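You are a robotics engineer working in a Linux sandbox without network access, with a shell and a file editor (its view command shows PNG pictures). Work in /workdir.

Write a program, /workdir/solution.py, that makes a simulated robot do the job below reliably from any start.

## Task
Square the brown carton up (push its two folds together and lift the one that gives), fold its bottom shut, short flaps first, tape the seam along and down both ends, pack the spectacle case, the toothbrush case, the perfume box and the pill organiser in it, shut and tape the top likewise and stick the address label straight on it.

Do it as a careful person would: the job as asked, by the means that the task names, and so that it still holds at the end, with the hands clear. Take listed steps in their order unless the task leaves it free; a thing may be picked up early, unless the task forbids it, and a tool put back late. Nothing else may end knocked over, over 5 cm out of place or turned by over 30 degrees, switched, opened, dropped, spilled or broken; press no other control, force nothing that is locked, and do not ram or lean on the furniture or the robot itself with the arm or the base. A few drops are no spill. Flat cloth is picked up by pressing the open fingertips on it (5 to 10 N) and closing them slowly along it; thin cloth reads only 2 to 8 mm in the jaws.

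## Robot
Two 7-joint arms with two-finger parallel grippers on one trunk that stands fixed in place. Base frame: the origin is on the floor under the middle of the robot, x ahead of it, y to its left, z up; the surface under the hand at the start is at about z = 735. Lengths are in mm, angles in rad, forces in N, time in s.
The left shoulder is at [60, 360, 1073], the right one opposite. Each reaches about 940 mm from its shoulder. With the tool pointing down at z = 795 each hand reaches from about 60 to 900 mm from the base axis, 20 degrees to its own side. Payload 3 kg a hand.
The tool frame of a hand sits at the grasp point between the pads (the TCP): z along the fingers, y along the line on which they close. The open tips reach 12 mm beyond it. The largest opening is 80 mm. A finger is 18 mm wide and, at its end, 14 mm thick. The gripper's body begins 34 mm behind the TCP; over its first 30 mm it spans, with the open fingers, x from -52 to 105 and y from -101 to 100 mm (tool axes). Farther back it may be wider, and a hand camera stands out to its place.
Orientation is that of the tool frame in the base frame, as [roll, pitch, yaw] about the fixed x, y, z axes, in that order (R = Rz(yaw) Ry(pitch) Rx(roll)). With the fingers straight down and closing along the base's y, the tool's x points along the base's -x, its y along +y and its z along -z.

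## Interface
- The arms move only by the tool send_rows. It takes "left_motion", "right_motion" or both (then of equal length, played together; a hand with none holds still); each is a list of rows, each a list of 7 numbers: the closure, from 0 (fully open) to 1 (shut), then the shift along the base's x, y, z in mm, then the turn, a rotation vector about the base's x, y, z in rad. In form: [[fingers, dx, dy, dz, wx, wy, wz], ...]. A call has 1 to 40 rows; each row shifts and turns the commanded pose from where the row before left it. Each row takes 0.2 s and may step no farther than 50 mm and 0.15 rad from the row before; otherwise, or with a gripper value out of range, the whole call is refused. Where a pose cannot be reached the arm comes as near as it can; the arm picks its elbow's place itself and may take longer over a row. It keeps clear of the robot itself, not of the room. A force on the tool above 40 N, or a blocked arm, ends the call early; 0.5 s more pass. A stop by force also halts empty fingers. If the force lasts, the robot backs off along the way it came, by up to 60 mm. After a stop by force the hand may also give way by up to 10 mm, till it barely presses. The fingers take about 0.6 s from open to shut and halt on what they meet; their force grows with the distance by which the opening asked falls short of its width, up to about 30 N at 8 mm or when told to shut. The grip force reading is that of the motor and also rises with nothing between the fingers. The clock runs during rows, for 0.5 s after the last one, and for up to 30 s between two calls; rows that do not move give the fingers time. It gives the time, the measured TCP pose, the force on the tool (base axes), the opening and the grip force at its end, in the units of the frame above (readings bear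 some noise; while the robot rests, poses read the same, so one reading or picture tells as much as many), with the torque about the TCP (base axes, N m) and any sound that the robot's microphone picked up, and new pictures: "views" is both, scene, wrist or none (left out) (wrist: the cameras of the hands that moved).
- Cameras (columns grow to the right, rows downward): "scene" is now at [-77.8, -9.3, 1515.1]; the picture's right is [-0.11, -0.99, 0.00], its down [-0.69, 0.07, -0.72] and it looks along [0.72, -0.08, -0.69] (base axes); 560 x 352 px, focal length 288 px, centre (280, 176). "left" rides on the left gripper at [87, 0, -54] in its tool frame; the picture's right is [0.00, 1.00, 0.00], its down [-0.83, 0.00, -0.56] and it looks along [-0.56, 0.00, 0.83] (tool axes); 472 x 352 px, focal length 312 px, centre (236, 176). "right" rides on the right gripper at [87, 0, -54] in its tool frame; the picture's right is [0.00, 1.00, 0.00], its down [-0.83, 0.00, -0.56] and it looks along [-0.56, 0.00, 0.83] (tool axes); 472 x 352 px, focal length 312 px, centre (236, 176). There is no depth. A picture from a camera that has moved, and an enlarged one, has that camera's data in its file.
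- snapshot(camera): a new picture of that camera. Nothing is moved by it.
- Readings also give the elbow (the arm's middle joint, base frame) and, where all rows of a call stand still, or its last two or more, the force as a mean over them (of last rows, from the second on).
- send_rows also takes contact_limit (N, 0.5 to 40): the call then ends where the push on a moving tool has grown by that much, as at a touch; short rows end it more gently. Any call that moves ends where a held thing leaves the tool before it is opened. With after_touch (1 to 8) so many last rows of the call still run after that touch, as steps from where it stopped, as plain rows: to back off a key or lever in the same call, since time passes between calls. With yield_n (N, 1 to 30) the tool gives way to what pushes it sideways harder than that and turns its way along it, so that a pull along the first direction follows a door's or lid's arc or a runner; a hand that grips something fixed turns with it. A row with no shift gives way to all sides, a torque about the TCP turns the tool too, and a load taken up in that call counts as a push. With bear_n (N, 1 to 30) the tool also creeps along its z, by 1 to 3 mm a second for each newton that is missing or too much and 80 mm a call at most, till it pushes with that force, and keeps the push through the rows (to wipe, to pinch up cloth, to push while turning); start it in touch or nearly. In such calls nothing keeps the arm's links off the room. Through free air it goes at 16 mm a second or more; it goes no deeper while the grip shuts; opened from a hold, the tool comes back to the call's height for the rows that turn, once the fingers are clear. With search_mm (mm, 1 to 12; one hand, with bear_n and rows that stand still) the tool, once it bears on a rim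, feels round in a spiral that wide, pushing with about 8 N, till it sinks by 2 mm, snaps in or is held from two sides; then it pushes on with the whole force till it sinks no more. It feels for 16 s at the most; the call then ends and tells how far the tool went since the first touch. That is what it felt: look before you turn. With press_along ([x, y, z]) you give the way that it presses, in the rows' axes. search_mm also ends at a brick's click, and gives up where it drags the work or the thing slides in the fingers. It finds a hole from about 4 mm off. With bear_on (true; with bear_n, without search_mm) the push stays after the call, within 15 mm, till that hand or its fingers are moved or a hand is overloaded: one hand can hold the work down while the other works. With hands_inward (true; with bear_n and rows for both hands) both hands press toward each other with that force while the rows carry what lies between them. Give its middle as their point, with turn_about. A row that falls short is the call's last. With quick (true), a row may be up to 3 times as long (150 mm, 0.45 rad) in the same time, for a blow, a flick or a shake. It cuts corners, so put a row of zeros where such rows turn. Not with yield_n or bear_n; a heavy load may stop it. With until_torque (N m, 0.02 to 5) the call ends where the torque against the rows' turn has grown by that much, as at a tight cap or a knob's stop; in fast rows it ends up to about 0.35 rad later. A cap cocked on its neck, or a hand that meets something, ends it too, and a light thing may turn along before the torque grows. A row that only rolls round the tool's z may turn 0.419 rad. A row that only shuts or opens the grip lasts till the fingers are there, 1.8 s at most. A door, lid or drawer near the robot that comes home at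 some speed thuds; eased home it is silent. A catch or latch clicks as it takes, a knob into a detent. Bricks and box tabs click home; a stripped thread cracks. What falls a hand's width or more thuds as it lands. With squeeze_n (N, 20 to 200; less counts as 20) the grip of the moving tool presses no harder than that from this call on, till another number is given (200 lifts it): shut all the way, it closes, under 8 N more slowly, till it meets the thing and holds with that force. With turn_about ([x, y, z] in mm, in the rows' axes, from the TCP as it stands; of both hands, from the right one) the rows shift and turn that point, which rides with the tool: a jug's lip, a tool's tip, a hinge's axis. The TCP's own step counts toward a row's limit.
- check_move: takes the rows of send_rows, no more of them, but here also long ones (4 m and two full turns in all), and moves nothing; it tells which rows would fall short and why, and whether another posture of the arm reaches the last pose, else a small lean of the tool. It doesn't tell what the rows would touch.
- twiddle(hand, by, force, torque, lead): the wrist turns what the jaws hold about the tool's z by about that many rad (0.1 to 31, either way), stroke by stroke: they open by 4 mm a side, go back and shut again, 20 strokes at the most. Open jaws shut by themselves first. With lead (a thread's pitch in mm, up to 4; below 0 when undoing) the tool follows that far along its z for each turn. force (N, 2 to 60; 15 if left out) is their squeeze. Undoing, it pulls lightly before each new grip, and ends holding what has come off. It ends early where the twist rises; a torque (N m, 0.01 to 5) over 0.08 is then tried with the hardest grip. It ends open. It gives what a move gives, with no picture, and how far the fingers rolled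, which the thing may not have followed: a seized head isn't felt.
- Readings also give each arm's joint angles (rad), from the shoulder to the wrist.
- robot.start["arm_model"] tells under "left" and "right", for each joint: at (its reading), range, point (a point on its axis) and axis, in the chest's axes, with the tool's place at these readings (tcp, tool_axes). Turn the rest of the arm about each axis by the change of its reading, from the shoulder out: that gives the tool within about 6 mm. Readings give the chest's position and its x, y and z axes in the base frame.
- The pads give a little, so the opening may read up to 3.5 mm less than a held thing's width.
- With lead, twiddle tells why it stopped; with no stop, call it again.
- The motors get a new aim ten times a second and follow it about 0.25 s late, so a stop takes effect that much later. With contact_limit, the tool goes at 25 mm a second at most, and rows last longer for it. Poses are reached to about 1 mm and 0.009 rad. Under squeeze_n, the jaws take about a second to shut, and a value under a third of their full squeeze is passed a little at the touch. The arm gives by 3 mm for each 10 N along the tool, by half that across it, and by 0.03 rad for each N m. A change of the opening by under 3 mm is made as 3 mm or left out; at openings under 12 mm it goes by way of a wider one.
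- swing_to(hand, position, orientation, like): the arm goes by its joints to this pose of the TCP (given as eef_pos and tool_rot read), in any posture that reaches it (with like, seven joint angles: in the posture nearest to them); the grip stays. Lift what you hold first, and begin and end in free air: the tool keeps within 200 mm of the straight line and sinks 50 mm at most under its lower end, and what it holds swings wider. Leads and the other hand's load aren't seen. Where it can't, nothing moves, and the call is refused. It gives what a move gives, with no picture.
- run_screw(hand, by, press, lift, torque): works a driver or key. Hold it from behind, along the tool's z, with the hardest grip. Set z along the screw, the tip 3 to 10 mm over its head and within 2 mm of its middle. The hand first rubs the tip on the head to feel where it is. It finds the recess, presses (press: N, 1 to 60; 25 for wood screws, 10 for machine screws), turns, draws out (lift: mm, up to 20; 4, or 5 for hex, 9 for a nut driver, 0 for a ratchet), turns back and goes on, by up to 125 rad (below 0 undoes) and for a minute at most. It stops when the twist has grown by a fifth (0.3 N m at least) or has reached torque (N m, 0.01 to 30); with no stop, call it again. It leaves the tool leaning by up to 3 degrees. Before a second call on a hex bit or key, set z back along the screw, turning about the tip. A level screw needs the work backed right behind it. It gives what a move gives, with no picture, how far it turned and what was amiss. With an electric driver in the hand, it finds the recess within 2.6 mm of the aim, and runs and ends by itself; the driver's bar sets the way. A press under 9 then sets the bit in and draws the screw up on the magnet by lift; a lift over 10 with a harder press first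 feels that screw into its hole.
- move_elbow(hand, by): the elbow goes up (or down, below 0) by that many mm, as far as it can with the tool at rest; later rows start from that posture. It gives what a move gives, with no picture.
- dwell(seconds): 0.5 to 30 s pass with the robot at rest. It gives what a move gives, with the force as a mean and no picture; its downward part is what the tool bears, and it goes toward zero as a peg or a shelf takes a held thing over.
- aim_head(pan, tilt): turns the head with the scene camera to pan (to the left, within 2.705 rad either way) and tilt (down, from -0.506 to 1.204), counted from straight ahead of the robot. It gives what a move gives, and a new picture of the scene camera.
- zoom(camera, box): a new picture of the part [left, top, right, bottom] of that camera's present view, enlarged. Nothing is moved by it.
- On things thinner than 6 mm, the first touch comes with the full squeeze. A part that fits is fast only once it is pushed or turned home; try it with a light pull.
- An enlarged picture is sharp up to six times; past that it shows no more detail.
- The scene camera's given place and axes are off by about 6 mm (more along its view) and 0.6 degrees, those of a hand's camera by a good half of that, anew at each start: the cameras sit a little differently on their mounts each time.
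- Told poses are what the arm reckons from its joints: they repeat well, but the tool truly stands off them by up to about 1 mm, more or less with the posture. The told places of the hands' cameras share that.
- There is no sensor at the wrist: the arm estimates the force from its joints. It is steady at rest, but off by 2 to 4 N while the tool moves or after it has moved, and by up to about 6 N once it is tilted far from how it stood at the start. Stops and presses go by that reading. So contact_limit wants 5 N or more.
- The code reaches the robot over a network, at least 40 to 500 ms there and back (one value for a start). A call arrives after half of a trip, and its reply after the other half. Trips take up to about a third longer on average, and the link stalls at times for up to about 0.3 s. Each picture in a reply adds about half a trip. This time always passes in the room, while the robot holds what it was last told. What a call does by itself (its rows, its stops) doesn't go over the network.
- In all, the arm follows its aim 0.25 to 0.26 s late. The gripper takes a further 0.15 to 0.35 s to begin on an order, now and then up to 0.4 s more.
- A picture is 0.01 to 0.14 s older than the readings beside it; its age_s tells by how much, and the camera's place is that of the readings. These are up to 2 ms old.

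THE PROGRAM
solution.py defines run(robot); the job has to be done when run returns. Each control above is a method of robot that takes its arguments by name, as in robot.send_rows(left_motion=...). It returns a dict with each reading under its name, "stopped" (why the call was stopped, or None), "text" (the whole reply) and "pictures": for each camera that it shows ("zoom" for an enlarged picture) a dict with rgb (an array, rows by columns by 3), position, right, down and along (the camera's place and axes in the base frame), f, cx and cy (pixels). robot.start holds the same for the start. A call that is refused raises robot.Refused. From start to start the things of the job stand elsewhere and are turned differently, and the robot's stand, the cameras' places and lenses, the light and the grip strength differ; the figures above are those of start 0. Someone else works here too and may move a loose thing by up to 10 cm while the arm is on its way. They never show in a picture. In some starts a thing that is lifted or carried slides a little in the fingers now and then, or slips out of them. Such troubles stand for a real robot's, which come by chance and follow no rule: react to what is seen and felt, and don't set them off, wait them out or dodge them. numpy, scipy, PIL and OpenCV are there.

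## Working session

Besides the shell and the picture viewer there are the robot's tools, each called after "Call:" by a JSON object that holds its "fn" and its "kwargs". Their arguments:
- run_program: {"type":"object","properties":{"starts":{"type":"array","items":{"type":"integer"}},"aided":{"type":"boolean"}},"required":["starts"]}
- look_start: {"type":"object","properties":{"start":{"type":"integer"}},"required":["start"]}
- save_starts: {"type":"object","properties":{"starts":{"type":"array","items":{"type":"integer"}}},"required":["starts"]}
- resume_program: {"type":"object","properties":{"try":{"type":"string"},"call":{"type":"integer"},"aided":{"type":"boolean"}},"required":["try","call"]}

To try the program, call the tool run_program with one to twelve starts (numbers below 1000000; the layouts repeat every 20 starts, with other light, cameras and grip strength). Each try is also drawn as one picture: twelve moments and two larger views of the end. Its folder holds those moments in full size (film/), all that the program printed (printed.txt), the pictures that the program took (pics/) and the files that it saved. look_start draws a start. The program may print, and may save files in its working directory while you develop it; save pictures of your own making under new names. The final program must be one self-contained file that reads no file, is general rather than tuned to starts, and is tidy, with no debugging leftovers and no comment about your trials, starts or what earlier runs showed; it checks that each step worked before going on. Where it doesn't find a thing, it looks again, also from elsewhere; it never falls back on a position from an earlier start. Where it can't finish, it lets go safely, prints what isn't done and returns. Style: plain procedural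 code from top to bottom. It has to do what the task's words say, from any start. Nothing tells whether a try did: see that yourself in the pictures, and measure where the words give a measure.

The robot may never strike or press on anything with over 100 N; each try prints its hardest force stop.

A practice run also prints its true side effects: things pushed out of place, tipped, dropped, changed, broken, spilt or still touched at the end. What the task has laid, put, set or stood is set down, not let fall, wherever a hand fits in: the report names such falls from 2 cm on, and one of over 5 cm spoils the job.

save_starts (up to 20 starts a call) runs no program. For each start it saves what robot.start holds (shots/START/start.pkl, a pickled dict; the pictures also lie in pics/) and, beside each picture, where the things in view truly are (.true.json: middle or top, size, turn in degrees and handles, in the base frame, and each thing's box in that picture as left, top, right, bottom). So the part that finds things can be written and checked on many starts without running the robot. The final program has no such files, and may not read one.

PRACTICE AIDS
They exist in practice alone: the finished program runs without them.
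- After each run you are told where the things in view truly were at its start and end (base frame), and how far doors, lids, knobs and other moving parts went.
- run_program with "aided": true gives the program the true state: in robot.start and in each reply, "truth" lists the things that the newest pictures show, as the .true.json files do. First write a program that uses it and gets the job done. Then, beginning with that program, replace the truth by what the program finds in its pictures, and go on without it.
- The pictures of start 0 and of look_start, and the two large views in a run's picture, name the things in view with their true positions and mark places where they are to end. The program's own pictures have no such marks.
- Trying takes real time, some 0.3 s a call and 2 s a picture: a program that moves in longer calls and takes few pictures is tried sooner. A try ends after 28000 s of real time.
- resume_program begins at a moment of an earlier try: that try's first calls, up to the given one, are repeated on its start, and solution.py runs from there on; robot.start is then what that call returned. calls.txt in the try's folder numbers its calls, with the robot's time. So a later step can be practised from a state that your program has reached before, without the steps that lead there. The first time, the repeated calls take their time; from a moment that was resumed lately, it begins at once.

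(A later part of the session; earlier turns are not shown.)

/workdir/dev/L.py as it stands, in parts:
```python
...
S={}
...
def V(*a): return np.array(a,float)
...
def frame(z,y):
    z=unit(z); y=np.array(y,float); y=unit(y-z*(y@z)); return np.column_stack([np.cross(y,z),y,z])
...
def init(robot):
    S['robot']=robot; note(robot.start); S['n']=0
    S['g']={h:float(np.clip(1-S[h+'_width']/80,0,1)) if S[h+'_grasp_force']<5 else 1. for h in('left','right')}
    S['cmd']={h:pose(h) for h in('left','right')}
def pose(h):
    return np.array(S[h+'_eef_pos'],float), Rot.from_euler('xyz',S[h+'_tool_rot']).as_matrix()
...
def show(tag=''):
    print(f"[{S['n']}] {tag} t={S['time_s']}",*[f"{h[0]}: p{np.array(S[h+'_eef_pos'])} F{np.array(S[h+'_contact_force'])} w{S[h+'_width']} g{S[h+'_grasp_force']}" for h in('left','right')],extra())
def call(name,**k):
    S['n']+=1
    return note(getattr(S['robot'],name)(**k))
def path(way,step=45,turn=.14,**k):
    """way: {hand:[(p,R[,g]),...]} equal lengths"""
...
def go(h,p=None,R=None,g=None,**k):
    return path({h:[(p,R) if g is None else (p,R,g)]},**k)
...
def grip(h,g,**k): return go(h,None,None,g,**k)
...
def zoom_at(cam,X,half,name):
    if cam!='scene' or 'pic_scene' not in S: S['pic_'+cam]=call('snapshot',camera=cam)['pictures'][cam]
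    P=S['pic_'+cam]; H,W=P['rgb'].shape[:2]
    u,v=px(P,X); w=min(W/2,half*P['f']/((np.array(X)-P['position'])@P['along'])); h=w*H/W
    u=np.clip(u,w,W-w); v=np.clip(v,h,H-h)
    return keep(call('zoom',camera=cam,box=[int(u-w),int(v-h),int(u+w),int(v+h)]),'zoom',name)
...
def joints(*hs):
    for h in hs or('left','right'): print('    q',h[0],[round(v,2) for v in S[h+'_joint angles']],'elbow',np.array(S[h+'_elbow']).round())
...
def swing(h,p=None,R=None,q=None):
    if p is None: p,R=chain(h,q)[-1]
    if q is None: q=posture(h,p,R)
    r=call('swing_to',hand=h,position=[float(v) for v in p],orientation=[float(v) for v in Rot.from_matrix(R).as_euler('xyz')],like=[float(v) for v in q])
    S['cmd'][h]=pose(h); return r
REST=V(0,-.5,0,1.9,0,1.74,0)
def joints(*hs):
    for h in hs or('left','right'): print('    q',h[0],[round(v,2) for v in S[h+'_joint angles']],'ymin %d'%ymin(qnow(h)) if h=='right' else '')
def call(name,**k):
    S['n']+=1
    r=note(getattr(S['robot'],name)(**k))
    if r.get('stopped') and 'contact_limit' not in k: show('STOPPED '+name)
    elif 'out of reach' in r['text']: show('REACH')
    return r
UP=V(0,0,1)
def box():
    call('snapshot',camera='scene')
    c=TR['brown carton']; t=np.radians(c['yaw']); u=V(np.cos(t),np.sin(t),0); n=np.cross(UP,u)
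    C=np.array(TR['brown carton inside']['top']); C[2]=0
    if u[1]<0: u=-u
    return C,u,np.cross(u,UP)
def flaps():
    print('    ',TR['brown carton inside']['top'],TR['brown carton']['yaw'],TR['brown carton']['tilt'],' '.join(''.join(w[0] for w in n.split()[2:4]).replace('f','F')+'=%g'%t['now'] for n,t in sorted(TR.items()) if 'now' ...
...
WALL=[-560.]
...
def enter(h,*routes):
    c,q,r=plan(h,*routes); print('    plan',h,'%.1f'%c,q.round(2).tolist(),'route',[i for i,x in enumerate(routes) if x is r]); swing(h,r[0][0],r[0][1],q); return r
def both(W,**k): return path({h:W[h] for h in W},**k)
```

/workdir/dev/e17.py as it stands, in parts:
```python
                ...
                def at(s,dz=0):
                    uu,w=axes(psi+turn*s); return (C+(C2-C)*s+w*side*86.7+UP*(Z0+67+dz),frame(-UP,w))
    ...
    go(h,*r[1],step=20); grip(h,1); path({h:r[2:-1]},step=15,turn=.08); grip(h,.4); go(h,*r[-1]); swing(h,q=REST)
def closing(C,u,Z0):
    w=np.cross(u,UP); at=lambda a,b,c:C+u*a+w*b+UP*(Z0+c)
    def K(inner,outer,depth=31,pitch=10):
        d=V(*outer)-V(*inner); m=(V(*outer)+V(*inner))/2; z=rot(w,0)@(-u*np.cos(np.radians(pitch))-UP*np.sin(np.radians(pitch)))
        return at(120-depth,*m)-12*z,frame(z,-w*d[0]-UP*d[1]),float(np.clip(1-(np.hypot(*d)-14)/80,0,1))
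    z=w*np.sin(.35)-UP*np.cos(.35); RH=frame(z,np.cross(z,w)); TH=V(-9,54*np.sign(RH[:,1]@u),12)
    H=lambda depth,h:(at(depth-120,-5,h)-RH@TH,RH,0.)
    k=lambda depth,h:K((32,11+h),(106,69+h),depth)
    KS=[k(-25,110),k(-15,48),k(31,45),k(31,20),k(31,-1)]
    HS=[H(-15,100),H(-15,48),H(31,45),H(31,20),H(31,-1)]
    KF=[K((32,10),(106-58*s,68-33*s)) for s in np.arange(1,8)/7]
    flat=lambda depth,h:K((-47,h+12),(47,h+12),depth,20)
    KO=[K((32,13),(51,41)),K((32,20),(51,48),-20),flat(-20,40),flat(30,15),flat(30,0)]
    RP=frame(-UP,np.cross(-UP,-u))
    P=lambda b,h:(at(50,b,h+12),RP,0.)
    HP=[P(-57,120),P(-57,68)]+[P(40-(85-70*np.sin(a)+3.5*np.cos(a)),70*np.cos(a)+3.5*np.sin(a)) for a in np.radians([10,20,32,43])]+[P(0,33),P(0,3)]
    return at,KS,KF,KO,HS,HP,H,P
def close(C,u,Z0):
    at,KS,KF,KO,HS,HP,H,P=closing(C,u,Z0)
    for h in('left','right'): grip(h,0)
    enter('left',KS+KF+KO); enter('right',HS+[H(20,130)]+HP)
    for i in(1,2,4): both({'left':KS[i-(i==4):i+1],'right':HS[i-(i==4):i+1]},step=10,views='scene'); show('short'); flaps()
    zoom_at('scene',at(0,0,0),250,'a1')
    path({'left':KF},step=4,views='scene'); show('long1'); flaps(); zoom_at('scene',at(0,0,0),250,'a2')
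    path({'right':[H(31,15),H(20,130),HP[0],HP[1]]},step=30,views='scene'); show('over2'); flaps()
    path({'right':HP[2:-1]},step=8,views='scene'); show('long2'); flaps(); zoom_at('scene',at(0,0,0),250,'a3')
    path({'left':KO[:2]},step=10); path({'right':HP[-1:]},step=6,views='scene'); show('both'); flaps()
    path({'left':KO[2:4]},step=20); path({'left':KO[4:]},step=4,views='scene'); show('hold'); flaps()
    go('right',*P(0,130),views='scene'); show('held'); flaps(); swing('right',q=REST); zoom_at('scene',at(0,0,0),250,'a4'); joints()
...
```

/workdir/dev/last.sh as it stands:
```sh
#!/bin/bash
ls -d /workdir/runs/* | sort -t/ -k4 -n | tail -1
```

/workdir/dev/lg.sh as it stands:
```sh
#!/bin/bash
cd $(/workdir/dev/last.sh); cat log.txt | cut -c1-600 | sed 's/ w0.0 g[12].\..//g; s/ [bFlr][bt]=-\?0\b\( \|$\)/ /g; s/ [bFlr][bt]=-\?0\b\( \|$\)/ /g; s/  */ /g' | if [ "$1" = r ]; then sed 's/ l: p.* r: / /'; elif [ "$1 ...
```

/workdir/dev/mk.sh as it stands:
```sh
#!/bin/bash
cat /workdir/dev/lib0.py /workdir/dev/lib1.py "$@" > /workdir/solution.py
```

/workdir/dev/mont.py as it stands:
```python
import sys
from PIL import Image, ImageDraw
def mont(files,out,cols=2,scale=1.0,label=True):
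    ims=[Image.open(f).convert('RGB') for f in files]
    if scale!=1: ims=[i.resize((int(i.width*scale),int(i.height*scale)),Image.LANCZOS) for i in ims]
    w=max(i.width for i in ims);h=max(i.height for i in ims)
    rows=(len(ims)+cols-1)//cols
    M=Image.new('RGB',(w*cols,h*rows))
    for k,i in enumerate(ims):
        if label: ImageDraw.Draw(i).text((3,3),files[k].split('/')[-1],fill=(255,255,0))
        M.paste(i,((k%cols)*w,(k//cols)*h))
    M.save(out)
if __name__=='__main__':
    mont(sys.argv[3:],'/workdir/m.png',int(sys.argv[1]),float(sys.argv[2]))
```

View /workdir/m.png

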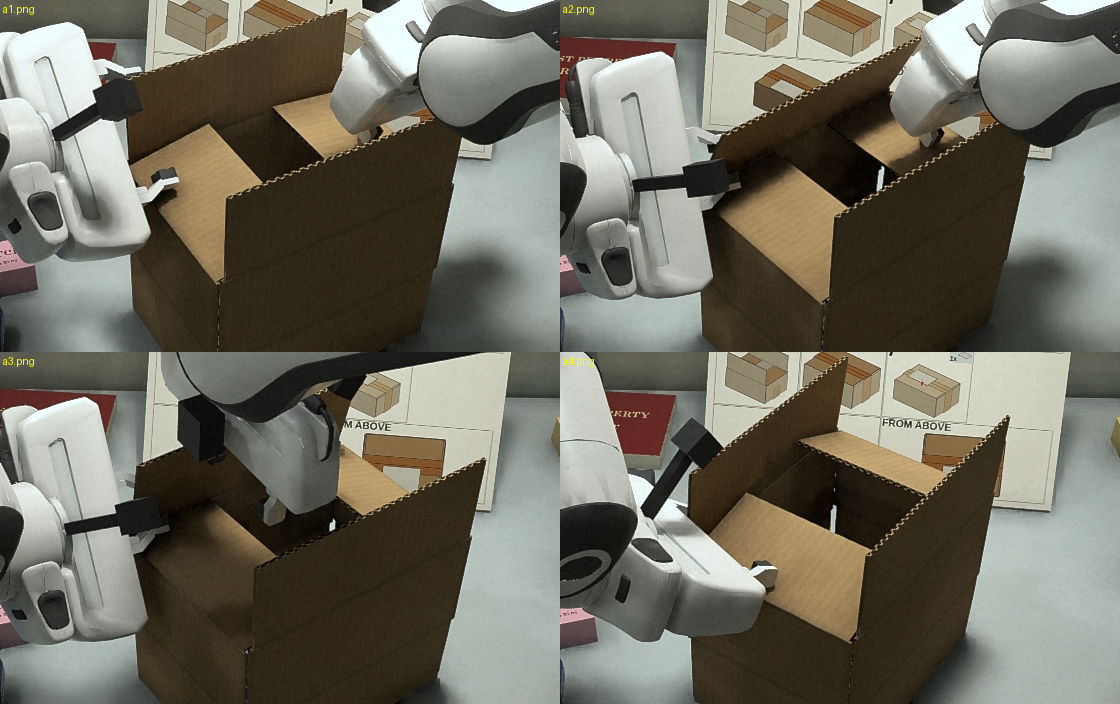

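```bash
cd /workdir; cat > dev/e18.py <<'E'
def run(robot):
    init(robot)
    C,u,v=box(); flaps()
    def tip(o,side,a,tau,rho=46):
        a,t=np.radians([a,tau]); z=-o*np.sin(t)-UP*np.cos(t); R=frame(z,np.cross(z,v*side))
        X=C+o*120+UP*918+rho*(-o*np.sin(a)+UP*np.cos(a))+(o*np.cos(a)+UP*np.sin(a))*(3.5+14*abs(np.cos(a+t)))-v*side*26
        return X-12*z,R,1.
    O={'left':u,'right':-u}
    T=lambda a:np.interp(a,[-20,30,128],[14,20,32])
    side=1 if pose('left')[1][:,0]@v>0 else -1
    def to(*A): both({h:[tip(O[h],side,x,T(x)) for x in A] for h in O},views='scene',step=15); show('a=%d'%A[-1]); flaps()
    to(20,50,70,90); call('dwell',seconds=30); call('dwell',seconds=30); show('held'); to(70,45)
    for i in range(4): both({h:[tip(O[h],side,x,T(x)) for x in(70,90,110,90,70,45)] for h in O},step=15)
    to(44)
    to(70,90,110,128); call('dwell',seconds=30); call('dwell',seconds=30); show('held'); to(110,90,70,45)
    to(70,90,110,128,140); to(128,110,90,70,45)
E
dev/mk.sh dev/e18.py
```

```text
(no output)
```

Call:
{"fn": "resume_program", "kwargs": {"try": "028_start14", "call": 41, "aided": true}}

```text
start 14: the program ran to its end; ended at 267 s after 16 calls; force stops 0; side effects: none; picture: runs/032_start14/film.png
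truly, at the start (base frame, mm): brown carton middle [713.0, -28.0, 737.0], turned -93.0 degrees; spectacle case middle [615.0, 276.0, 752.0], turned 95.0 degrees; brown carton inside top [668.0, -26.0, 823.0], turned -93.0 degrees; toothbrush case middle [673.0, -465.0, 748.0], turned -82.0 degrees; perfume box middle [703.0, 228.0, 753.0], turned -72.0 degrees; pill organiser middle [591.0, -396.0, 746.0], turned 77.0 degrees; address label middle [814.0, 200.0, 810.0], turned -93.0 degrees; brown carton back bottom flap middle [611.0, -193.0, 747.0], turned to 0.0 degrees (shut 90.0, open 0.0); brown carton back wall middle [705.0, -197.0, 747.0], turned to 178.0 degrees (shut 90.0, open 0.0); label feeder middle [840.0, 199.0, 772.0], turned -93.0 degrees; brown carton left bottom flap middle [625.0, 12.0, 744.0], turned to 0.0 degrees (shut 90.0, open 0.0); brown carton front bottom flap middle [619.0, -23.0, 737.0], turned to 0.0 degrees (shut 90.0, open 0.0); brown carton left wall middle [714.0, 7.0, 744.0], turned to 2.0 degrees (shut 90.0, open 0.0); brown carton back top flap middle [798.0, -202.0, 747.0], turned to 0.0 degrees (shut 90.0, open 0.0); brown carton left top flap middle [804.0, 3.0, 744.0], turned to 0.0 degrees (shut 90.0, open 0.0); brown carton front top flap middle [806.0, -32.0, 737.0], turned to 0.0 degrees (shut 90.0, open 0.0)
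truly, at the end (base frame, mm): brown carton middle [613.0, -31.0, 871.0], turned -125.0 degrees; spectacle case middle [615.0, 276.0, 752.0], turned 95.0 degrees; brown carton inside top [684.0, -81.0, 916.0], turned -125.0 degrees; toothbrush case middle [673.0, -465.0, 748.0], turned -82.0 degrees; perfume box middle [703.0, 228.0, 753.0], turned -72.0 degrees; pill organiser middle [591.0, -396.0, 746.0], turned 77.0 degrees; address label middle [814.0, 200.0, 810.0], turned -93.0 degrees; brown carton right bottom flap middle [636.0, -150.0, 930.0], turned to 74.5 degrees (shut 90.0, open 0.0); brown carton left bottom flap middle [727.0, -18.0, 929.0], turned to 76.2 degrees (shut 90.0, open 0.0); brown carton left wall middle [753.0, 16.0, 871.0], turned to 87.7 degrees (shut 90.0, open 0.0); brown carton right wall middle [611.0, -183.0, 871.0], turned to 87.7 degrees (shut 90.0, open 0.0); brown carton front bottom flap middle [612.0, -30.0, 965.0], turned to -0.7 degrees (shut 90.0, open 0.0); brown carton back bottom flap middle [751.0, -137.0, 965.0], turned to -1.4 degrees (shut 90.0, open 0.0); brown carton back wall middle [751.0, -137.0, 871.0], turned to 92.3 degrees (shut 90.0, open 0.0); brown carton left top flap middle [753.0, 16.0, 782.0], turned to 0.0 degrees (shut 90.0, open 0.0); brown carton right top flap middle [611.0, -183.0, 782.0], turned to 0.1 degrees (shut 90.0, open 0.0)
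truly, parts that move: brown carton back bottom flap turns from 90 (shut) to 0 (open) degrees: 0 at the start, -1.4 to 0 on the way, -1.4 at the end; brown carton back wall turns from 90 (shut) to 0 (open) degrees: 178 at the start, 92.2 to 178 on the way, 92.3 at the end; brown carton left bottom flap turns from 90 (shut) to 0 (open) degrees: 0 at the start, 0 to 130.9 on the way, 76.2 at the end; brown carton front bottom flap turns from 90 (shut) to 0 (open) degrees: 0 at the start, -0.7 to 0 on the way, -0.7 at the end; brown carton left wall turns from 90 (shut) to 0 (open) degrees: 2 at the start, 2 to 87.8 on the way, 87.7 at the end; brown carton back top flap turns from 90 (shut) to 0 (open) degrees: 0 at the start, 0 to 0 on the way, 0 at the end; brown carton left top flap turns from 90 (shut) to 0 (open) degrees: 0 at the start, 0 to 0 on the way, 0 at the end; brown carton front top flap turns from 90 (shut) to 0 (open) degrees: 0 at the start, 0 to 0 on the way, 0 at the end
```

```bash
cd /workdir; dev/lg.sh | sed 's/p\[[^]]*\]//g'
```

```text
 [683.0, -81.0, 916.0] -126.0 90 bw=92.3 lb=62.4 lw=87.7 rb=66 rw=87.7
[2] a=90 t=124.3 l:  F[0.2 3.6 2.6] r:  F[-4.9 -2.1 3.9] 
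 [683.0, -81.0, 916.0] -126.0 90 bw=92.3 lb=84.2 lw=87.7 rb=86.9 rw=87.7
[4] held t=185.7 l:  F[0. 2.4 3.5] r:  F[-2.9 -1.5 2.6] 
[5] a=45 t=187.1 l:  F[ 0. -1. -0.5] r:  F[ 0. 1.5 -0.5] 
 [683.0, -81.0, 916.0] -126.0 90 bw=92.3 lb=62.4 lw=87.7 rb=66 rw=87.7
[10] a=44 t=198.2 l:  F[-2.2 1.7 0.6] r:  F[-1.1 1.1 1.6] 
 [683.0, -82.0, 916.0] -126.0 90 bb=-1.3 bw=92.4 lb=62.4 lw=87.6 rb=66 rw=87.6
[11] a=128 t=199.9 l:  F[-1.5 1.1 7.1] r:  F[-2.3 -0.8 6. ] 
 [684.0, -82.0, 916.0] -126.0 90 bb=-1.4 bw=92.2 lb=123 lw=87.8 rb=121.5 rw=87.8
[13] held t=261.3 l:  F[-2.5 0.7 5.5] r:  F[-0.7 -0.7 4.8] 
[14] a=45 t=263.0 l:  F[-2.5 0.6 0.6] r:  F[-0.7 0.5 -1.3] 
 [683.0, -82.0, 916.0] -125.0 90 bb=-1.4 bw=92.3 lb=74.5 lw=87.7 rb=72.4 rw=87.7
[15] a=140 t=264.9 l:  F[-2.6 -0.8 10.2] r:  F[ 0.8 4.3 11.1] 
 [685.0, -81.0, 916.0] -126.0 90 bb=-1.4 bw=92.3 lb=130.9 lw=87.7 rb=130.1 rw=87.7
[16] a=45 t=266.9 l:  F[-1.5 0.3 0.8] r:  F[-0.9 1.3 -0.7] 
 [684.0, -81.0, 916.0] -125.0 90 bb=-1.4 bw=92.3 lb=76.2 lw=87.7 rb=74.5 rw=87.7
```

```bash
cd /workdir; sed -n 51,55p runs/031_start14/calls.txt; python3 - <<'E'
s=open('dev/e17.py').read()
a=s.index("def closing("); b=s.index("    RP=frame")
new='''def closing(C,u,Z0):
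    w=np.cross(u,UP); at=lambda a,b,c:C+u*a+w*b+UP*(Z0+c)
    def K(inner,gap,roll,depth=33,pitch=18):
        r,p=np.radians([roll,pitch]); d=w*np.cos(r)+UP*np.sin(r); z=-u*np.cos(p)-np.cross(d,u)*np.sign(np.cross(d,u)[2])*np.sin(p)
        return at(120-depth,*inner)+d*(gap+14)/2-12*z,frame(z,-d),1-gap/80
    z=w*np.sin(.35)-UP*np.cos(.35); RH=frame(z,np.cross(z,w)); TH=V(-9,54*np.sign(RH[:,1]@u),12)
    H=lambda depth,h:(at(depth-120,-5,h)-RH@TH,RH,0.)
    k=lambda depth,h:K((20,10.5+h),80,20,depth)
    KS=[k(-25,110),k(-15,48),k(33,45),k(33,20),k(33,-9)]
    HS=[H(-15,100),H(-15,48),H(33,45),H(33,20),H(33,-9)]
    KF=[K((20,1.5),g,20) for g in np.arange(76,31,-4)]
    flat=lambda depth,h:K((-47,h+12),80,0,depth,20)
    KO=[K((20,16),40,20),K((20,24),40,20,-20),flat(-20,40),flat(30,15),flat(30,-7)]
'''
s=s[:a]+new+s[b:]
s=s.replace("path({'left':KF},step=4,","path({'left':KF},step=40,").replace("for i in(1,2,4): both({'left':KS[i-(i==4):i+1],'right':HS[i-(i==4):i+1]}","for i in(4,): both({'left':KS[1:],'right':HS[1:]}")
s=s.replace("def run(robot):","def run0(robot):")
open('dev/e17.py','w').write(s)
open('dev/e19.py','w').write('''def run(robot):
    init(robot); WALL[0]=-600
    C,u,v=box(); flaps()
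    close(C,u,921.5)
''')
E
python3 dev/fake.py dev/e17.py,dev/e19.py 660 -60 122; dev/mk.sh dev/e17.py dev/e19.py
```

```text
51 145.0 s send_rows
52 148.1 s swing_to
53 148.2 s snapshot
54 149.8 s send_rows
55 151.4 s send_rows
    plan left 0.6 [-0.19, 0.07, 0.55, 2.24, 2.15, 0.62, 0.31] route [0]
    plan right 1.1 [-0.55, 0.54, 0.84, 1.73, -0.39, 0.73, -3.3] route [0]
  !! call 16 arms 11 balls (np.int64(13), np.int64(10))
  !! call 17 arms 12 balls (np.int64(13), np.int64(10))
```

Call:
{"fn": "resume_program", "kwargs": {"try": "031_start14", "call": 53, "aided": true}}

```text
start 14: the program ran to its end; ended at 189 s after 20 calls; force stops 1, the hardest at 48 N; side effects: lp carton left bottom is still touched; picture: runs/033_start14/film.png
truly, at the start (base frame, mm): brown carton middle [713.0, -28.0, 737.0], turned -93.0 degrees; spectacle case middle [615.0, 276.0, 752.0], turned 95.0 degrees; brown carton inside top [668.0, -26.0, 823.0], turned -93.0 degrees; toothbrush case middle [673.0, -465.0, 748.0], turned -82.0 degrees; perfume box middle [703.0, 228.0, 753.0], turned -72.0 degrees; pill organiser middle [591.0, -396.0, 746.0], turned 77.0 degrees; address label middle [814.0, 200.0, 810.0], turned -93.0 degrees; brown carton back bottom flap middle [611.0, -193.0, 747.0], turned to 0.0 degrees (shut 90.0, open 0.0); brown carton back wall middle [705.0, -197.0, 747.0], turned to 178.0 degrees (shut 90.0, open 0.0); label feeder middle [840.0, 199.0, 772.0], turned -93.0 degrees; brown carton left bottom flap middle [625.0, 12.0, 744.0], turned to 0.0 degrees (shut 90.0, open 0.0); brown carton front bottom flap middle [619.0, -23.0, 737.0], turned to 0.0 degrees (shut 90.0, open 0.0); brown carton left wall middle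 [714.0, 7.0, 744.0], turned to 2.0 degrees (shut 90.0, open 0.0); brown carton back top flap middle [798.0, -202.0, 747.0], turned to 0.0 degrees (shut 90.0, open 0.0); brown carton left top flap middle [804.0, 3.0, 744.0], turned to 0.0 degrees (shut 90.0, open 0.0); brown carton front top flap middle [806.0, -32.0, 737.0], turned to 0.0 degrees (shut 90.0, open 0.0)
truly, at the end (base frame, mm): brown carton middle [593.0, -120.0, 871.0], turned -51.0 degrees; spectacle case middle [615.0, 276.0, 752.0], turned 95.0 degrees; brown carton inside top [660.0, -65.0, 916.0], turned -51.0 degrees; toothbrush case middle [673.0, -465.0, 748.0], turned -82.0 degrees; perfume box middle [703.0, 228.0, 753.0], turned -72.0 degrees; pill organiser middle [591.0, -396.0, 746.0], turned 77.0 degrees; address label middle [814.0, 200.0, 810.0], turned -93.0 degrees; brown carton left bottom flap middle [611.0, -7.0, 918.0], turned to 89.8 degrees (shut 90.0, open 0.0); brown carton left wall middle [585.0, 27.0, 871.0], turned to 87.7 degrees (shut 90.0, open 0.0); brown carton back bottom flap middle [732.0, -14.0, 965.0], turned to -1.0 degrees (shut 90.0, open 0.0); brown carton back wall middle [731.0, -15.0, 871.0], turned to 92.3 degrees (shut 90.0, open 0.0); brown carton front bottom flap middle [593.0, -120.0, 965.0], turned to -1.4 degrees (shut 90.0, open 0.0); brown carton left top flap middle [585.0, 27.0, 781.0], turned to -0.1 degrees (shut 90.0, open 0.0); brown carton right bottom flap middle [716.0, -130.0, 936.0], turned to 65.5 degrees (shut 90.0, open 0.0); brown carton back top flap middle [736.0, -11.0, 777.0], turned to -9.0 degrees (shut 90.0, open 0.0); brown carton front top flap middle [593.0, -120.0, 778.0], turned to 1.0 degrees (shut 90.0, open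 0.0)
truly, parts that move: brown carton back bottom flap turns from 90 (shut) to 0 (open) degrees: 0 at the start, -11.2 to 2.5 on the way, -1 at the end; brown carton back wall turns from 90 (shut) to 0 (open) degrees: 178 at the start, 91.9 to 178 on the way, 92.3 at the end; brown carton left bottom flap turns from 90 (shut) to 0 (open) degrees: 0 at the start, 0 to 100 on the way, 89.8 at the end; brown carton front bottom flap turns from 90 (shut) to 0 (open) degrees: 0 at the start, -1.4 to 0 on the way, -1.4 at the end; brown carton left wall turns from 90 (shut) to 0 (open) degrees: 2 at the start, 2 to 88.1 on the way, 87.7 at the end; brown carton back top flap turns from 90 (shut) to 0 (open) degrees: 0 at the start, -25.9 to 0 on the way, -9 at the end; brown carton left top flap turns from 90 (shut) to 0 (open) degrees: 0 at the start, -0.1 to 0 on the way, -0.1 at the end; brown carton front top flap turns from 90 (shut) to 0 (open) degrees: 0 at the start, 0 to 1 on the way, 1 at the end
```

```bash
cd /workdir; dev/lg.sh; R=$(dev/last.sh); python3 dev/mont.py 2 1 $R/a?.png; tail -1 $R/calls.txt
```

```text
 [660.0, -60.0, 916.0] -58.0 90 
 plan left 0.6 [-0.19, 0.07, 0.55, 2.24, 2.15, 0.62, 0.31] route [0]
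 plan right 1.1 [-0.55, 0.54, 0.84, 1.73, -0.39, 0.73, -3.3] route [0]
[6] short t=164.9 l: p[661.6 55.4 945.4] F[-0.6 -1.8 5.5] w79.9 g0.1 r: p[ 733.6 -179.8 928. ] F[-0.9 -0.3 7.2] w79.9 g0.3 
 [660.0, -61.0, 916.0] -58.0 90 bw=92.2 lb=96.7 lw=87.8 rb=104.6 rw=87.8
[9] long1 t=168.6 l: p[643.9 46.4 936.9] F[0.5 4.8 4.9] w32.3 g1.1 r: p[ 733.2 -180.6 927.5] F[-2.5 -1.3 5.5] w79.9 g0.1 
 [647.0, -74.0, 916.0] -50.0 90 bb=2.5 bw=92.3 lb=97.9 lw=87.7 rb=104.5 rw=87.7
[11] over2 t=173.4 l: p[642.8 45.4 936.3] F[-1.9 4.1 5.8] w32.3 g0.1 r: p[ 585. -48.3 1002. ] F[1.8 0.4 1.7] w79.5 g0.1 
 [646.0, -76.0, 916.0] -50.0 90 bb=2.5 bt=-1.9 bw=92 lb=98.7 lw=88 rb=80.4 rw=88
[12] long2 t=176.6 l: p[643.2 45.8 935.8] F[0.8 2.9 3.7] w33.7 g5.9 r: p[636.7 -14.9 985.6] F[-3.7 -1.3 32.3] w79.5 g0.0 
 [644.0, -78.0, 916.0] -50.0 90 bb=-7.3 bt=-3.9 bw=91.9 lb=100 lw=88.1 rb=66 rw=88.1
[15] STOPPED send_rows t=180.7 l: p[617.4 92.8 957.4] F[-1.4 1.8 -0.9] w39.6 g0.0 r: p[640.1 -12.4 975.1] F[ 1.8 -0.7 2.4] w79.5 g0.1 stopped in row 4 (right hand): the force on the tool passed its limit at 48 N (the readings are from after the stop); the commanded pose is now the measured one
[15] both t=180.7 l: p[617.4 92.8 957.4] F[-1.4 1.8 -0.9] w39.6 g0.0 r: p[640.1 -12.4 975.1] F[ 1.8 -0.7 2.4] w79.5 g0.1 stopped in row 4 (right hand): the force on the tool passed its limit at 48 N (the readings are from after the stop); the commanded pose is now the measured one
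 [659.0, -61.0, 916.0] -51.0 90 bt=-8.5 bw=92.9 Fb=-1.4 lb=62.7 lw=87.1 rb=65.5 rw=87.1
[17] hold t=184.5 l: p[606.2 26.5 932.1] F[-2.5 1.8 7.6] w79.9 g0.1 r: p[639.2 -12.9 975.8] F[1.8 0.3 0.7] w79.5 g0.0 
 [660.0, -65.0, 916.0] -51.0 90 bt=-9 bw=92.3 Fb=-1.4 lb=88.6 lw=87.7 rb=65.5 rw=87.7
[18] held t=185.6 l: p[606.5 26.8 931.7] F[-1.7 2.6 6.7] w79.9 g0.0 r: p[ 632.6 -18.4 1064.8] F[ 1.7 2. -0.7] w79.5 g0.1 
 [660.0, -65.0, 916.0] -51.0 90 bt=-9 bw=92.3 Fb=-1.4 lb=89.7 lw=87.7 rb=65.5
 q l [0.08, 0.38, 0.4, 2.16, 2.29, 0.65, 0.37] 
 q r [0.0, -0.5, 0.0, 1.9, -0.0, 1.74, -0.0] ymin -492
73 188.8 s zoom
```

View /workdir/m.png

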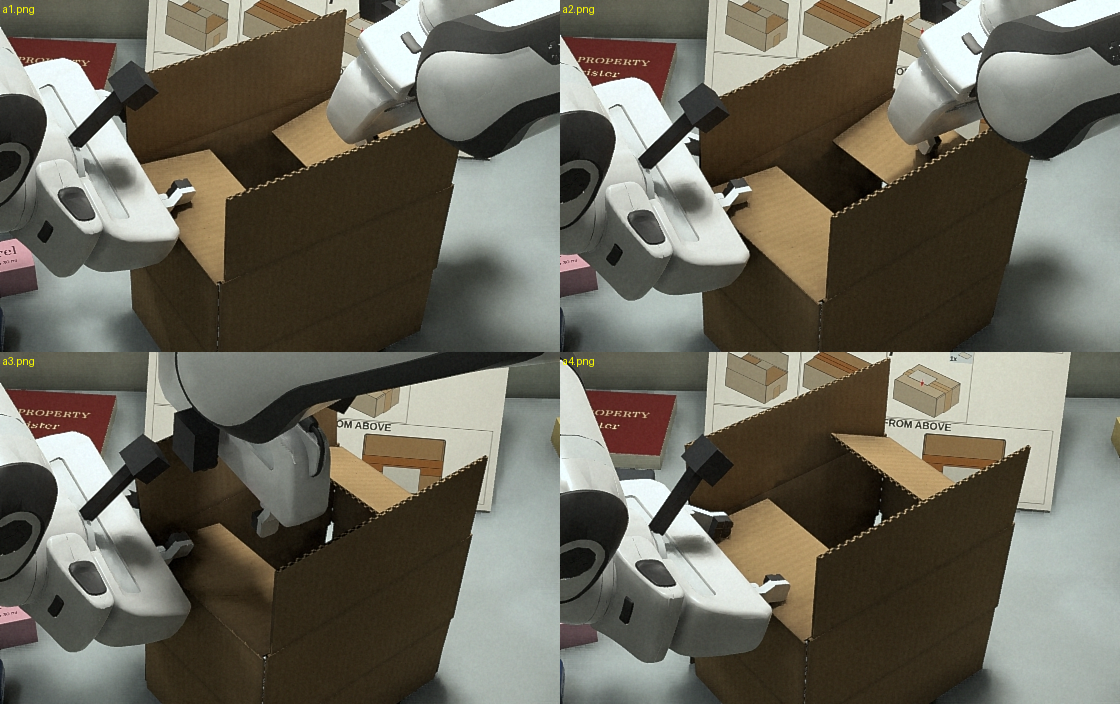

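```bash
cd /workdir; python3 - <<'E'
s=open('dev/e17.py').read()
open('dev/lib2.py','w').write(s[:s.index("def closing(")])
E
cat > dev/e20.py <<'E'
sin=lambda a:np.sin(np.radians(a)); cos=lambda a:np.cos(np.radians(a))
def closing(C,u,Z0):
    w=np.cross(u,UP); at=lambda a,b,c:C+u*a+w*b+UP*(Z0+c)
    def K(depth,b,h,g,pitch,roll=0):
        x=UP*cos(roll)-w*sin(roll); z=-u*cos(pitch)-x*sin(pitch)
        return at(120-depth,b,h)-12*z,frame(z,np.cross(z,x)),g
    KS=[K(d,40,h+8.5,1,15) for d,h in[(-25,110),(-15,62),(0,62),(34,56),(34,32),(34,11),(34,4),(34,-4)]]
    z=w*sin(25)-UP*cos(25); RH=frame(z,np.cross(z,w)); TH=V(-9,-40*np.sign(RH[:,1]@u),12)
    HS=[(at(d-120,b,h)-RH@TH,RH,0.) for d,b,h in[(-15,10,110),(-15,10,62),(-3,10,62),(29,10,55),(54,6,32),(63,2,11),(80,2,7),(80,2,-5)]]
    F=lambda a,g,d=33:K(d,85-68*sin(a)+1.75*cos(a),68*cos(a)+1.75*sin(a),g,8,a)
    KP=[K(-15,40,25,1,15),F(0,.4,-15),F(0,.4)]
    KF=[F(a,1) for a in np.linspace(0,62,9)[1:]]
    KO=[F(62,.75),F(62,.75,-20),K(-20,0,40,0,20),K(30,0,25,0,20),K(30,0,3,0,20)]
    RP=frame(-UP,np.cross(-UP,-u))
    P=lambda b,h:(at(50,b,h+12),RP,0.)
    HU=[(HS[-1][0]-w*15+UP*25,RH,0.),(HS[-1][0]-w*15+UP*125,RH,0.)]
    HP=[P(-57,120),P(-57,68)]+[P(40-(85-70*sin(a)+3.5*cos(a)),70*cos(a)+3.5*sin(a)) for a in(10,20,32,43)]+[P(0,36),P(0,3)]
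    return at,KS,KP,KF,KO,HS,HU,HP,P
def close(C,u,Z0):
    at,KS,KP,KF,KO,HS,HU,HP,P=closing(C,u,Z0)
    grip('left',1); grip('right',0)
    enter('left',KS+KP+KF+KO); enter('right',HS+HU+HP)
    both({'left':KS[1:],'right':HS[1:]},step=10,views='scene'); show('short'); flaps()
    zoom_at('scene',at(0,0,0),250,'a1')
    path({'left':KP},step=20,views='scene'); grip('left',1,views='scene'); show('pinch'); flaps()
    for i in(0,2,5):
        path({'left':KF[i:i+2+(i>0)]},step=5,views='scene'); show('long1'); flaps()
    zoom_at('scene',at(0,0,0),250,'a2')
    path({'right':HU+HP[:2]},step=30,views='scene'); show('over2'); flaps()
    path({'right':HP[2:-1]},step=8,views='scene'); show('long2'); flaps(); zoom_at('scene',at(0,0,0),250,'a3')
    grip('left',.75); path({'left':KO[:2]},step=10); path({'right':HP[-1:]},step=6,views='scene'); show('both'); flaps()
    path({'left':KO[2:4]},step=20); path({'left':KO[4:]},step=4,views='scene'); show('hold'); flaps()
    go('right',*P(0,130),views='scene'); show('held'); flaps(); swing('right',q=REST); zoom_at('scene',at(0,0,0),250,'a4'); joints()
E
python3 dev/fake.py dev/lib2.py,dev/e20.py,dev/e19.py 660 -60 122; dev/mk.sh dev/lib2.py dev/e20.py dev/e19.py
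```

```text
    plan left 0.7 [-0.47, 0.11, 0.82, 2.29, 2.09, 0.72, 0.63] route [0]
    plan right 0.9 [-0.23, 0.35, 0.58, 1.88, -0.15, 0.54, -3.3] route [0]
  !! call 21 arms 11 balls (np.int64(13), np.int64(10))
  !! call 22 arms 13 balls (np.int64(13), np.int64(10))
```

Call:
{"fn": "resume_program", "kwargs": {"try": "031_start14", "call": 53, "aided": true}}

```text
start 14: the program ran to its end; ended at 196 s after 25 calls; force stops 3, the hardest at 59 N; side effects: lp carton left bottom is still touched; picture: runs/034_start14/film.png
truly, at the start (base frame, mm): brown carton middle [713.0, -28.0, 737.0], turned -93.0 degrees; spectacle case middle [615.0, 276.0, 752.0], turned 95.0 degrees; brown carton inside top [668.0, -26.0, 823.0], turned -93.0 degrees; toothbrush case middle [673.0, -465.0, 748.0], turned -82.0 degrees; perfume box middle [703.0, 228.0, 753.0], turned -72.0 degrees; pill organiser middle [591.0, -396.0, 746.0], turned 77.0 degrees; address label middle [814.0, 200.0, 810.0], turned -93.0 degrees; brown carton back bottom flap middle [611.0, -193.0, 747.0], turned to 0.0 degrees (shut 90.0, open 0.0); brown carton back wall middle [705.0, -197.0, 747.0], turned to 178.0 degrees (shut 90.0, open 0.0); label feeder middle [840.0, 199.0, 772.0], turned -93.0 degrees; brown carton left bottom flap middle [625.0, 12.0, 744.0], turned to 0.0 degrees (shut 90.0, open 0.0); brown carton front bottom flap middle [619.0, -23.0, 737.0], turned to 0.0 degrees (shut 90.0, open 0.0); brown carton left wall middle [714.0, 7.0, 744.0], turned to 2.0 degrees (shut 90.0, open 0.0); brown carton back top flap middle [798.0, -202.0, 747.0], turned to 0.0 degrees (shut 90.0, open 0.0); brown carton left top flap middle [804.0, 3.0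, 744.0], turned to 0.0 degrees (shut 90.0, open 0.0); brown carton front top flap middle [806.0, -32.0, 737.0], turned to 0.0 degrees (shut 90.0, open 0.0)
truly, at the end (base frame, mm): brown carton middle [655.0, -94.0, 871.0], turned -41.0 degrees; spectacle case middle [615.0, 276.0, 752.0], turned 95.0 degrees; toothbrush case middle [673.0, -465.0, 748.0], turned -82.0 degrees; perfume box middle [703.0, 228.0, 753.0], turned -72.0 degrees; pill organiser middle [591.0, -396.0, 746.0], turned 77.0 degrees; address label middle [814.0, 200.0, 810.0], turned -93.0 degrees; brown carton left bottom flap middle [653.0, 23.0, 919.0], turned to 89.1 degrees (shut 90.0, open 0.0); brown carton left wall middle [620.0, 51.0, 871.0], turned to 89.9 degrees (shut 90.0, open 0.0); brown carton front bottom flap middle [662.0, -87.0, 964.0], turned to 12.6 degrees (shut 90.0, open 0.0); brown carton left top flap middle [620.0, 51.0, 782.0], turned to -0.0 degrees (shut 90.0, open 0.0); brown carton back bottom flap middle [761.0, 28.0, 963.0], turned to 16.7 degrees (shut 90.0, open 0.0); brown carton back wall middle [769.0, 37.0, 871.0], turned to 90.1 degrees (shut 90.0, open 0.0); brown carton right bottom flap middle [772.0, -80.0, 925.0], turned to 81.6 degrees (shut 90.0, open 0.0); brown carton front top flap middle [655.0, -94.0, 778.0], turned to 0.0 degrees (shut 90.0, open 0.0); brown carton back top flap middle [769.0, 37.0, 778.0], turned to 0.9 degrees (shut 90.0, open 0.0); brown carton right wall middle [805.0, -108.0, 871.0], turned to 89.9 degrees (shut 90.0, open 0.0)
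truly, parts that move: brown carton back bottom flap turns from 90 (shut) to 0 (open) degrees: 0 at the start, -1.1 to 43 on the way, 16.7 at the end; brown carton back wall turns from 90 (shut) to 0 (open) degrees: 178 at the start, 90.1 to 178 on the way, 90.1 at the end; brown carton left bottom flap turns from 90 (shut) to 0 (open) degrees: 0 at the start, 0 to 89.1 on the way, 89.1 at the end; brown carton front bottom flap turns from 90 (shut) to 0 (open) degrees: 0 at the start, -0.8 to 31 on the way, 12.6 at the end; brown carton left wall turns from 90 (shut) to 0 (open) degrees: 2 at the start, 2 to 89.9 on the way, 89.9 at the end; brown carton back top flap turns from 90 (shut) to 0 (open) degrees: 0 at the start, 0 to 2.3 on the way, 0.9 at the end; brown carton left top flap turns from 90 (shut) to 0 (open) degrees: 0 at the start, 0 to 0 on the way, -0 at the end; brown carton front top flap turns from 90 (shut) to 0 (open) degrees: 0 at the start, -4 to 2.2 on the way, 0 at the end
```

```bash
cd /workdir; dev/lg.sh; R=$(dev/last.sh); python3 dev/mont.py 2 1 $R/a?.png; tail -1 $R/calls.txt
```

```text
 [660.0, -60.0, 916.0] -58.0 90 
 plan left 0.7 [-0.47, 0.11, 0.82, 2.29, 2.09, 0.72, 0.63] route [0]
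 plan right 0.8 [-0.23, 0.35, 0.58, 1.88, -0.15, 0.54, -3.3] route [0]
[6] short t=164.8 l: p[643. 43.5 935.1] F[-3. 2.2 16.4] r: p[663.8 -59.4 927.6] F[ 1. -4.8 -1.3] w78.5 g0.2 
 [649.0, -43.0, 916.0] -60.0 90 bb=-1.1 bt=1.9 bw=92.3 lb=85.7 lw=87.7 rb=98.5 rw=87.7
[10] pinch t=169.9 l: p[680.5 71.5 991.1] F[-3.1 4.4 0.7] w3.3 g32.0 r: p[663.8 -58. 931.4] F[-0.1 -3.1 4.9] w79.2 g0.0 
 [648.0, -42.0, 916.0] -59.0 90 bt=1.5 bw=92.3 lb=80.7 lw=87.7 rb=94 rw=87.7
[11] long1 t=171.4 l: p[665.6 62.1 988.9] F[-2.4 4.9 1.2] w3.3 g31.8 r: p[663.8 -58.3 931.4] F[-0.1 -3.8 5.1] w79.2 g0.1 
 [648.0, -42.0, 916.0] -59.0 90 bb=14.5 bt=1.4 bw=92.3 lb=80.8 lw=87.7 rb=94 rw=87.7
[12] long1 t=173.3 l: p[644.7 50.1 981.4] F[-2.6 9.8 12.8] w4.3 g31.9 r: p[663.2 -58.7 931.3] F[-1.8 -4.8 5. ] w79.2 g0.2 
 [644.0, -45.0, 916.0] -58.0 90 bb=30.7 bw=92.3 Ft=2.2 lb=81.6 lw=87.7 rb=94 rw=87.7
[13] STOPPED send_rows t=174.7 l: p[642.1 48.8 982.6] F[-4.1 1.8 3.1] w3.6 g31.7 r: p[662.5 -58. 933.4] F[ 2.2 -0.9 3.8] w79.5 g0.1 stopped in row 4 (left hand): the force on the tool passed its limit at 59 N (the readings are from after the stop); the commanded pose is now the measured one
[13] long1 t=174.7 l: p[642.1 48.8 982.6] F[-4.1 1.8 3.1] w3.6 g31.7 r: p[662.5 -58. 933.4] F[ 2.2 -0.9 3.8] w79.5 g0.1 stopped in row 4 (left hand): the force on the tool passed its limit at 59 N (the readings are from after the stop); the commanded pose is now the measured one
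 [641.0, -41.0, 917.0] -62.0 90 bb=35.7 bt=2.3 bw=92.3 lb=82.9 lw=87.7 rb=93.9 rw=87.7
[15] over2 t=179.6 l: p[641.3 49.1 983.8] F[-3.5 3.6 4.2] w3.6 g31.7 r: p[ 583.2 -48. 1004.4] F[-0.3 0.7 1.1] w79.5 g0.0 
 [641.0, -40.0, 919.0] -63.0 89 bb=36.2 bt=1.3 bw=92.3 lb=83 lw=87.7 rb=93.8 rw=87.7
[16] long2 t=182.8 l: p[647.2 61. 979.9] F[10.4 18. -0.6] w3.6 g32.0 r: p[631.3 -20.6 983.9] F[-12.8 -16.4 24. ] w77.9 g0.0 
 [662.0, -29.0, 916.0] -56.0 90 bb=39.4 bw=90.5 Fb=30.9 Ft=-4 lb=85.9 lw=89.5 rb=86.8 rw=89.5
[19] STOPPED send_rows t=185.6 l: p[639.9 48.3 984.8] F[-1.5 1.1 0.2] w19.5 g0.0 r: p[632.9 -18.7 974.3] F[ 1.8 1.5 -0.5] w79.5 g0.0 stopped in row 3 (left hand): the force on the tool passed its limit at 45 N (the readings are from after the stop); the commanded pose is now the measured one
[20] STOPPED send_rows t=187.5 l: p[639.8 48.8 987.3] F[-2.4 1.5 2.7] w19.5 g0.1 r: p[634.8 -17.5 971.3] F[0. 0.5 4. ] w79.9 g0.8 stopped in row 6 (right hand): the force on the tool passed its limit at 50 N (the readings are from after the stop); the commanded pose is now the measured one
[20] both t=187.5 l: p[639.8 48.8 987.3] F[-2.4 1.5 2.7] w19.5 g0.1 r: p[634.8 -17.5 971.3] F[0. 0.5 4. ] w79.9 g0.8 stopped in row 6 (right hand): the force on the tool passed its limit at 50 N (the readings are from after the stop); the commanded pose is now the measured one
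 [689.0, -27.0, 916.0] -56.0 90 bb=16.7 bw=90.1 Fb=13.3 Ft=1.1 lb=81.3 lw=89.9 rb=81.7 rw=89.9
[22] hold t=192.0 l: p[606.4 25.7 932.6] F[-2.4 3.7 7.3] w79.9 g0.0 r: p[635.1 -17.7 970.9] F[ 0.4 -0.1 2.9] w79.9 g0.2 
 [712.0, -29.0, 916.0] -41.0 90 bb=16.7 bw=90.1 Fb=15.6 lb=88.5 lw=89.9 rb=81.6 rw=89.9
[23] held t=193.3 l: p[606.9 25.9 932.5] F[-2.3 2.4 6.2] w79.9 g0.1 r: p[ 633.5 -17.2 1062.4] F[ 0.2 0.8 -0.3] w79.5 g0.0 
 [712.0, -29.0, 916.0] -41.0 90 bb=16.7 bw=90.1 Fb=12.6 lb=89.1 lw=89.9 rb=81.6
 q l [-0.19, 0.45, 0.69, 2.14, 2.32, 0.55, 0.25] 
 q r [-0.0, -0.5, 0.0, 1.9, -0.0, 1.74, 0.0] ymin -492
78 196.4 s zoom
```

```bash
cd /workdir; python3 - <<'E'
s=open('dev/e20.py').read()
s=s.replace("[(-25,110),(-15,62),(0,62),(34,56),(34,32),(34,11),(34,4),(34,-4)]","[(-25,110),(-15,62),(0,62),(34,56),(34,25),(34,-8),(34,-8),(34,-8),(34,-8)]")
s=s.replace("(54,6,32),(63,2,11),(80,2,7),(80,2,-5)]","(52,6,35),(56,6,29),(63,2,11),(80,2,7),(80,2,-6)]")
s=s.replace("both({'left':KS[1:],'right':HS[1:]},step=10,views='scene'); show('short'); flaps()","""both({'left':KS[1:6],'right':HS[1:6]},step=10,views='scene'); show('short'); flaps()
    path({'right':HS[6:]},step=6,views='scene'); show('short'); flaps()""")
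s=s.replace("        path({'left':KF[i:i+2+(i>0)]},step=5,views='scene'); show('long1'); flaps()","        path({'left':KF[i:i+2+(i>0)]},step=5,views='scene'); show('long1'); flaps()\n        if S['stopped']: return")
s=s.replace("zoom_at('scene',at(0,0,0),250,'a3')","zoom_at('scene',at(0,0,0),250,'a3')\n    if S['stopped']: return")
open('dev/e20.py','w').write(s)
E
dev/mk.sh dev/lib2.py dev/e20.py dev/e19.py
```

```text
(no output)
```

Call:
{"fn": "resume_program", "kwargs": {"try": "031_start14", "call": 53, "aided": true}}

```text
start 14: the program ran to its end; ended at 201 s after 26 calls; force stops 0; side effects: lp carton back bottom is still touched; lp carton front bottom is still touched; picture: runs/035_start14/film.png
truly, at the start (base frame, mm): brown carton middle [713.0, -28.0, 737.0], turned -93.0 degrees; spectacle case middle [615.0, 276.0, 752.0], turned 95.0 degrees; brown carton inside top [668.0, -26.0, 823.0], turned -93.0 degrees; toothbrush case middle [673.0, -465.0, 748.0], turned -82.0 degrees; perfume box middle [703.0, 228.0, 753.0], turned -72.0 degrees; pill organiser middle [591.0, -396.0, 746.0], turned 77.0 degrees; address label middle [814.0, 200.0, 810.0], turned -93.0 degrees; brown carton back bottom flap middle [611.0, -193.0, 747.0], turned to 0.0 degrees (shut 90.0, open 0.0); brown carton back wall middle [705.0, -197.0, 747.0], turned to 178.0 degrees (shut 90.0, open 0.0); label feeder middle [840.0, 199.0, 772.0], turned -93.0 degrees; brown carton left bottom flap middle [625.0, 12.0, 744.0], turned to 0.0 degrees (shut 90.0, open 0.0); brown carton front bottom flap middle [619.0, -23.0, 737.0], turned to 0.0 degrees (shut 90.0, open 0.0); brown carton left wall middle [714.0, 7.0, 744.0], turned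 to 2.0 degrees (shut 90.0, open 0.0); brown carton back top flap middle [798.0, -202.0, 747.0], turned to 0.0 degrees (shut 90.0, open 0.0); brown carton left top flap middle [804.0, 3.0, 744.0], turned to 0.0 degrees (shut 90.0, open 0.0); brown carton front top flap middle [806.0, -32.0, 737.0], turned to 0.0 degrees (shut 90.0, open 0.0)
truly, at the end (base frame, mm): brown carton middle [590.0, -104.0, 871.0], turned -55.0 degrees; spectacle case middle [615.0, 276.0, 752.0], turned 95.0 degrees; brown carton inside top [661.0, -55.0, 916.0], turned -55.0 degrees; toothbrush case middle [673.0, -465.0, 748.0], turned -82.0 degrees; perfume box middle [703.0, 228.0, 753.0], turned -72.0 degrees; pill organiser middle [591.0, -396.0, 746.0], turned 77.0 degrees; address label middle [814.0, 200.0, 810.0], turned -93.0 degrees; brown carton left bottom flap middle [616.0, 10.0, 918.0], turned to 90.0 degrees (shut 90.0, open 0.0); brown carton left wall middle [592.0, 45.0, 871.0], turned to 90.0 degrees (shut 90.0, open 0.0); brown carton back bottom flap middle [697.0, -30.0, 922.0], turned to 90.3 degrees (shut 90.0, open 0.0); brown carton front bottom flap middle [626.0, -80.0, 922.0], turned to 90.3 degrees (shut 90.0, open 0.0); brown carton back wall middle [733.0, -5.0, 871.0], turned to 90.0 degrees (shut 90.0, open 0.0); brown carton left top flap middle [592.0, 44.0, 782.0], turned to 1.3 degrees (shut 90.0, open 0.0); brown carton right bottom flap middle [706.0, -119.0, 918.0], turned to 90.0 degrees (shut 90.0, open 0.0); brown carton back top flap middle [732.0, -5.0, 778.0], turned to 0.6 degrees (shut 90.0, open 0.0); brown carton front top flap middle [591.0, -104.0, 778.0], turned to 1.2 degrees (shut 90.0, open 0.0)
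truly, parts that move: brown carton back bottom flap turns from 90 (shut) to 0 (open) degrees: 0 at the start, -1.2 to 90.3 on the way, 90.3 at the end; brown carton back wall turns from 90 (shut) to 0 (open) degrees: 178 at the start, 90 to 178 on the way, 90 at the end; brown carton left bottom flap turns from 90 (shut) to 0 (open) degrees: 0 at the start, 0 to 99.4 on the way, 90 at the end; brown carton front bottom flap turns from 90 (shut) to 0 (open) degrees: 0 at the start, -1.2 to 90.3 on the way, 90.3 at the end; brown carton left wall turns from 90 (shut) to 0 (open) degrees: 2 at the start, 2 to 90 on the way, 90 at the end; brown carton back top flap turns from 90 (shut) to 0 (open) degrees: 0 at the start, -0.2 to 1.2 on the way, 0.6 at the end; brown carton left top flap turns from 90 (shut) to 0 (open) degrees: 0 at the start, 0 to 1.3 on the way, 1.3 at the end; brown carton front top flap turns from 90 (shut) to 0 (open) degrees: 0 at the start, 0 to 1.3 on the way, 1.2 at the end
```

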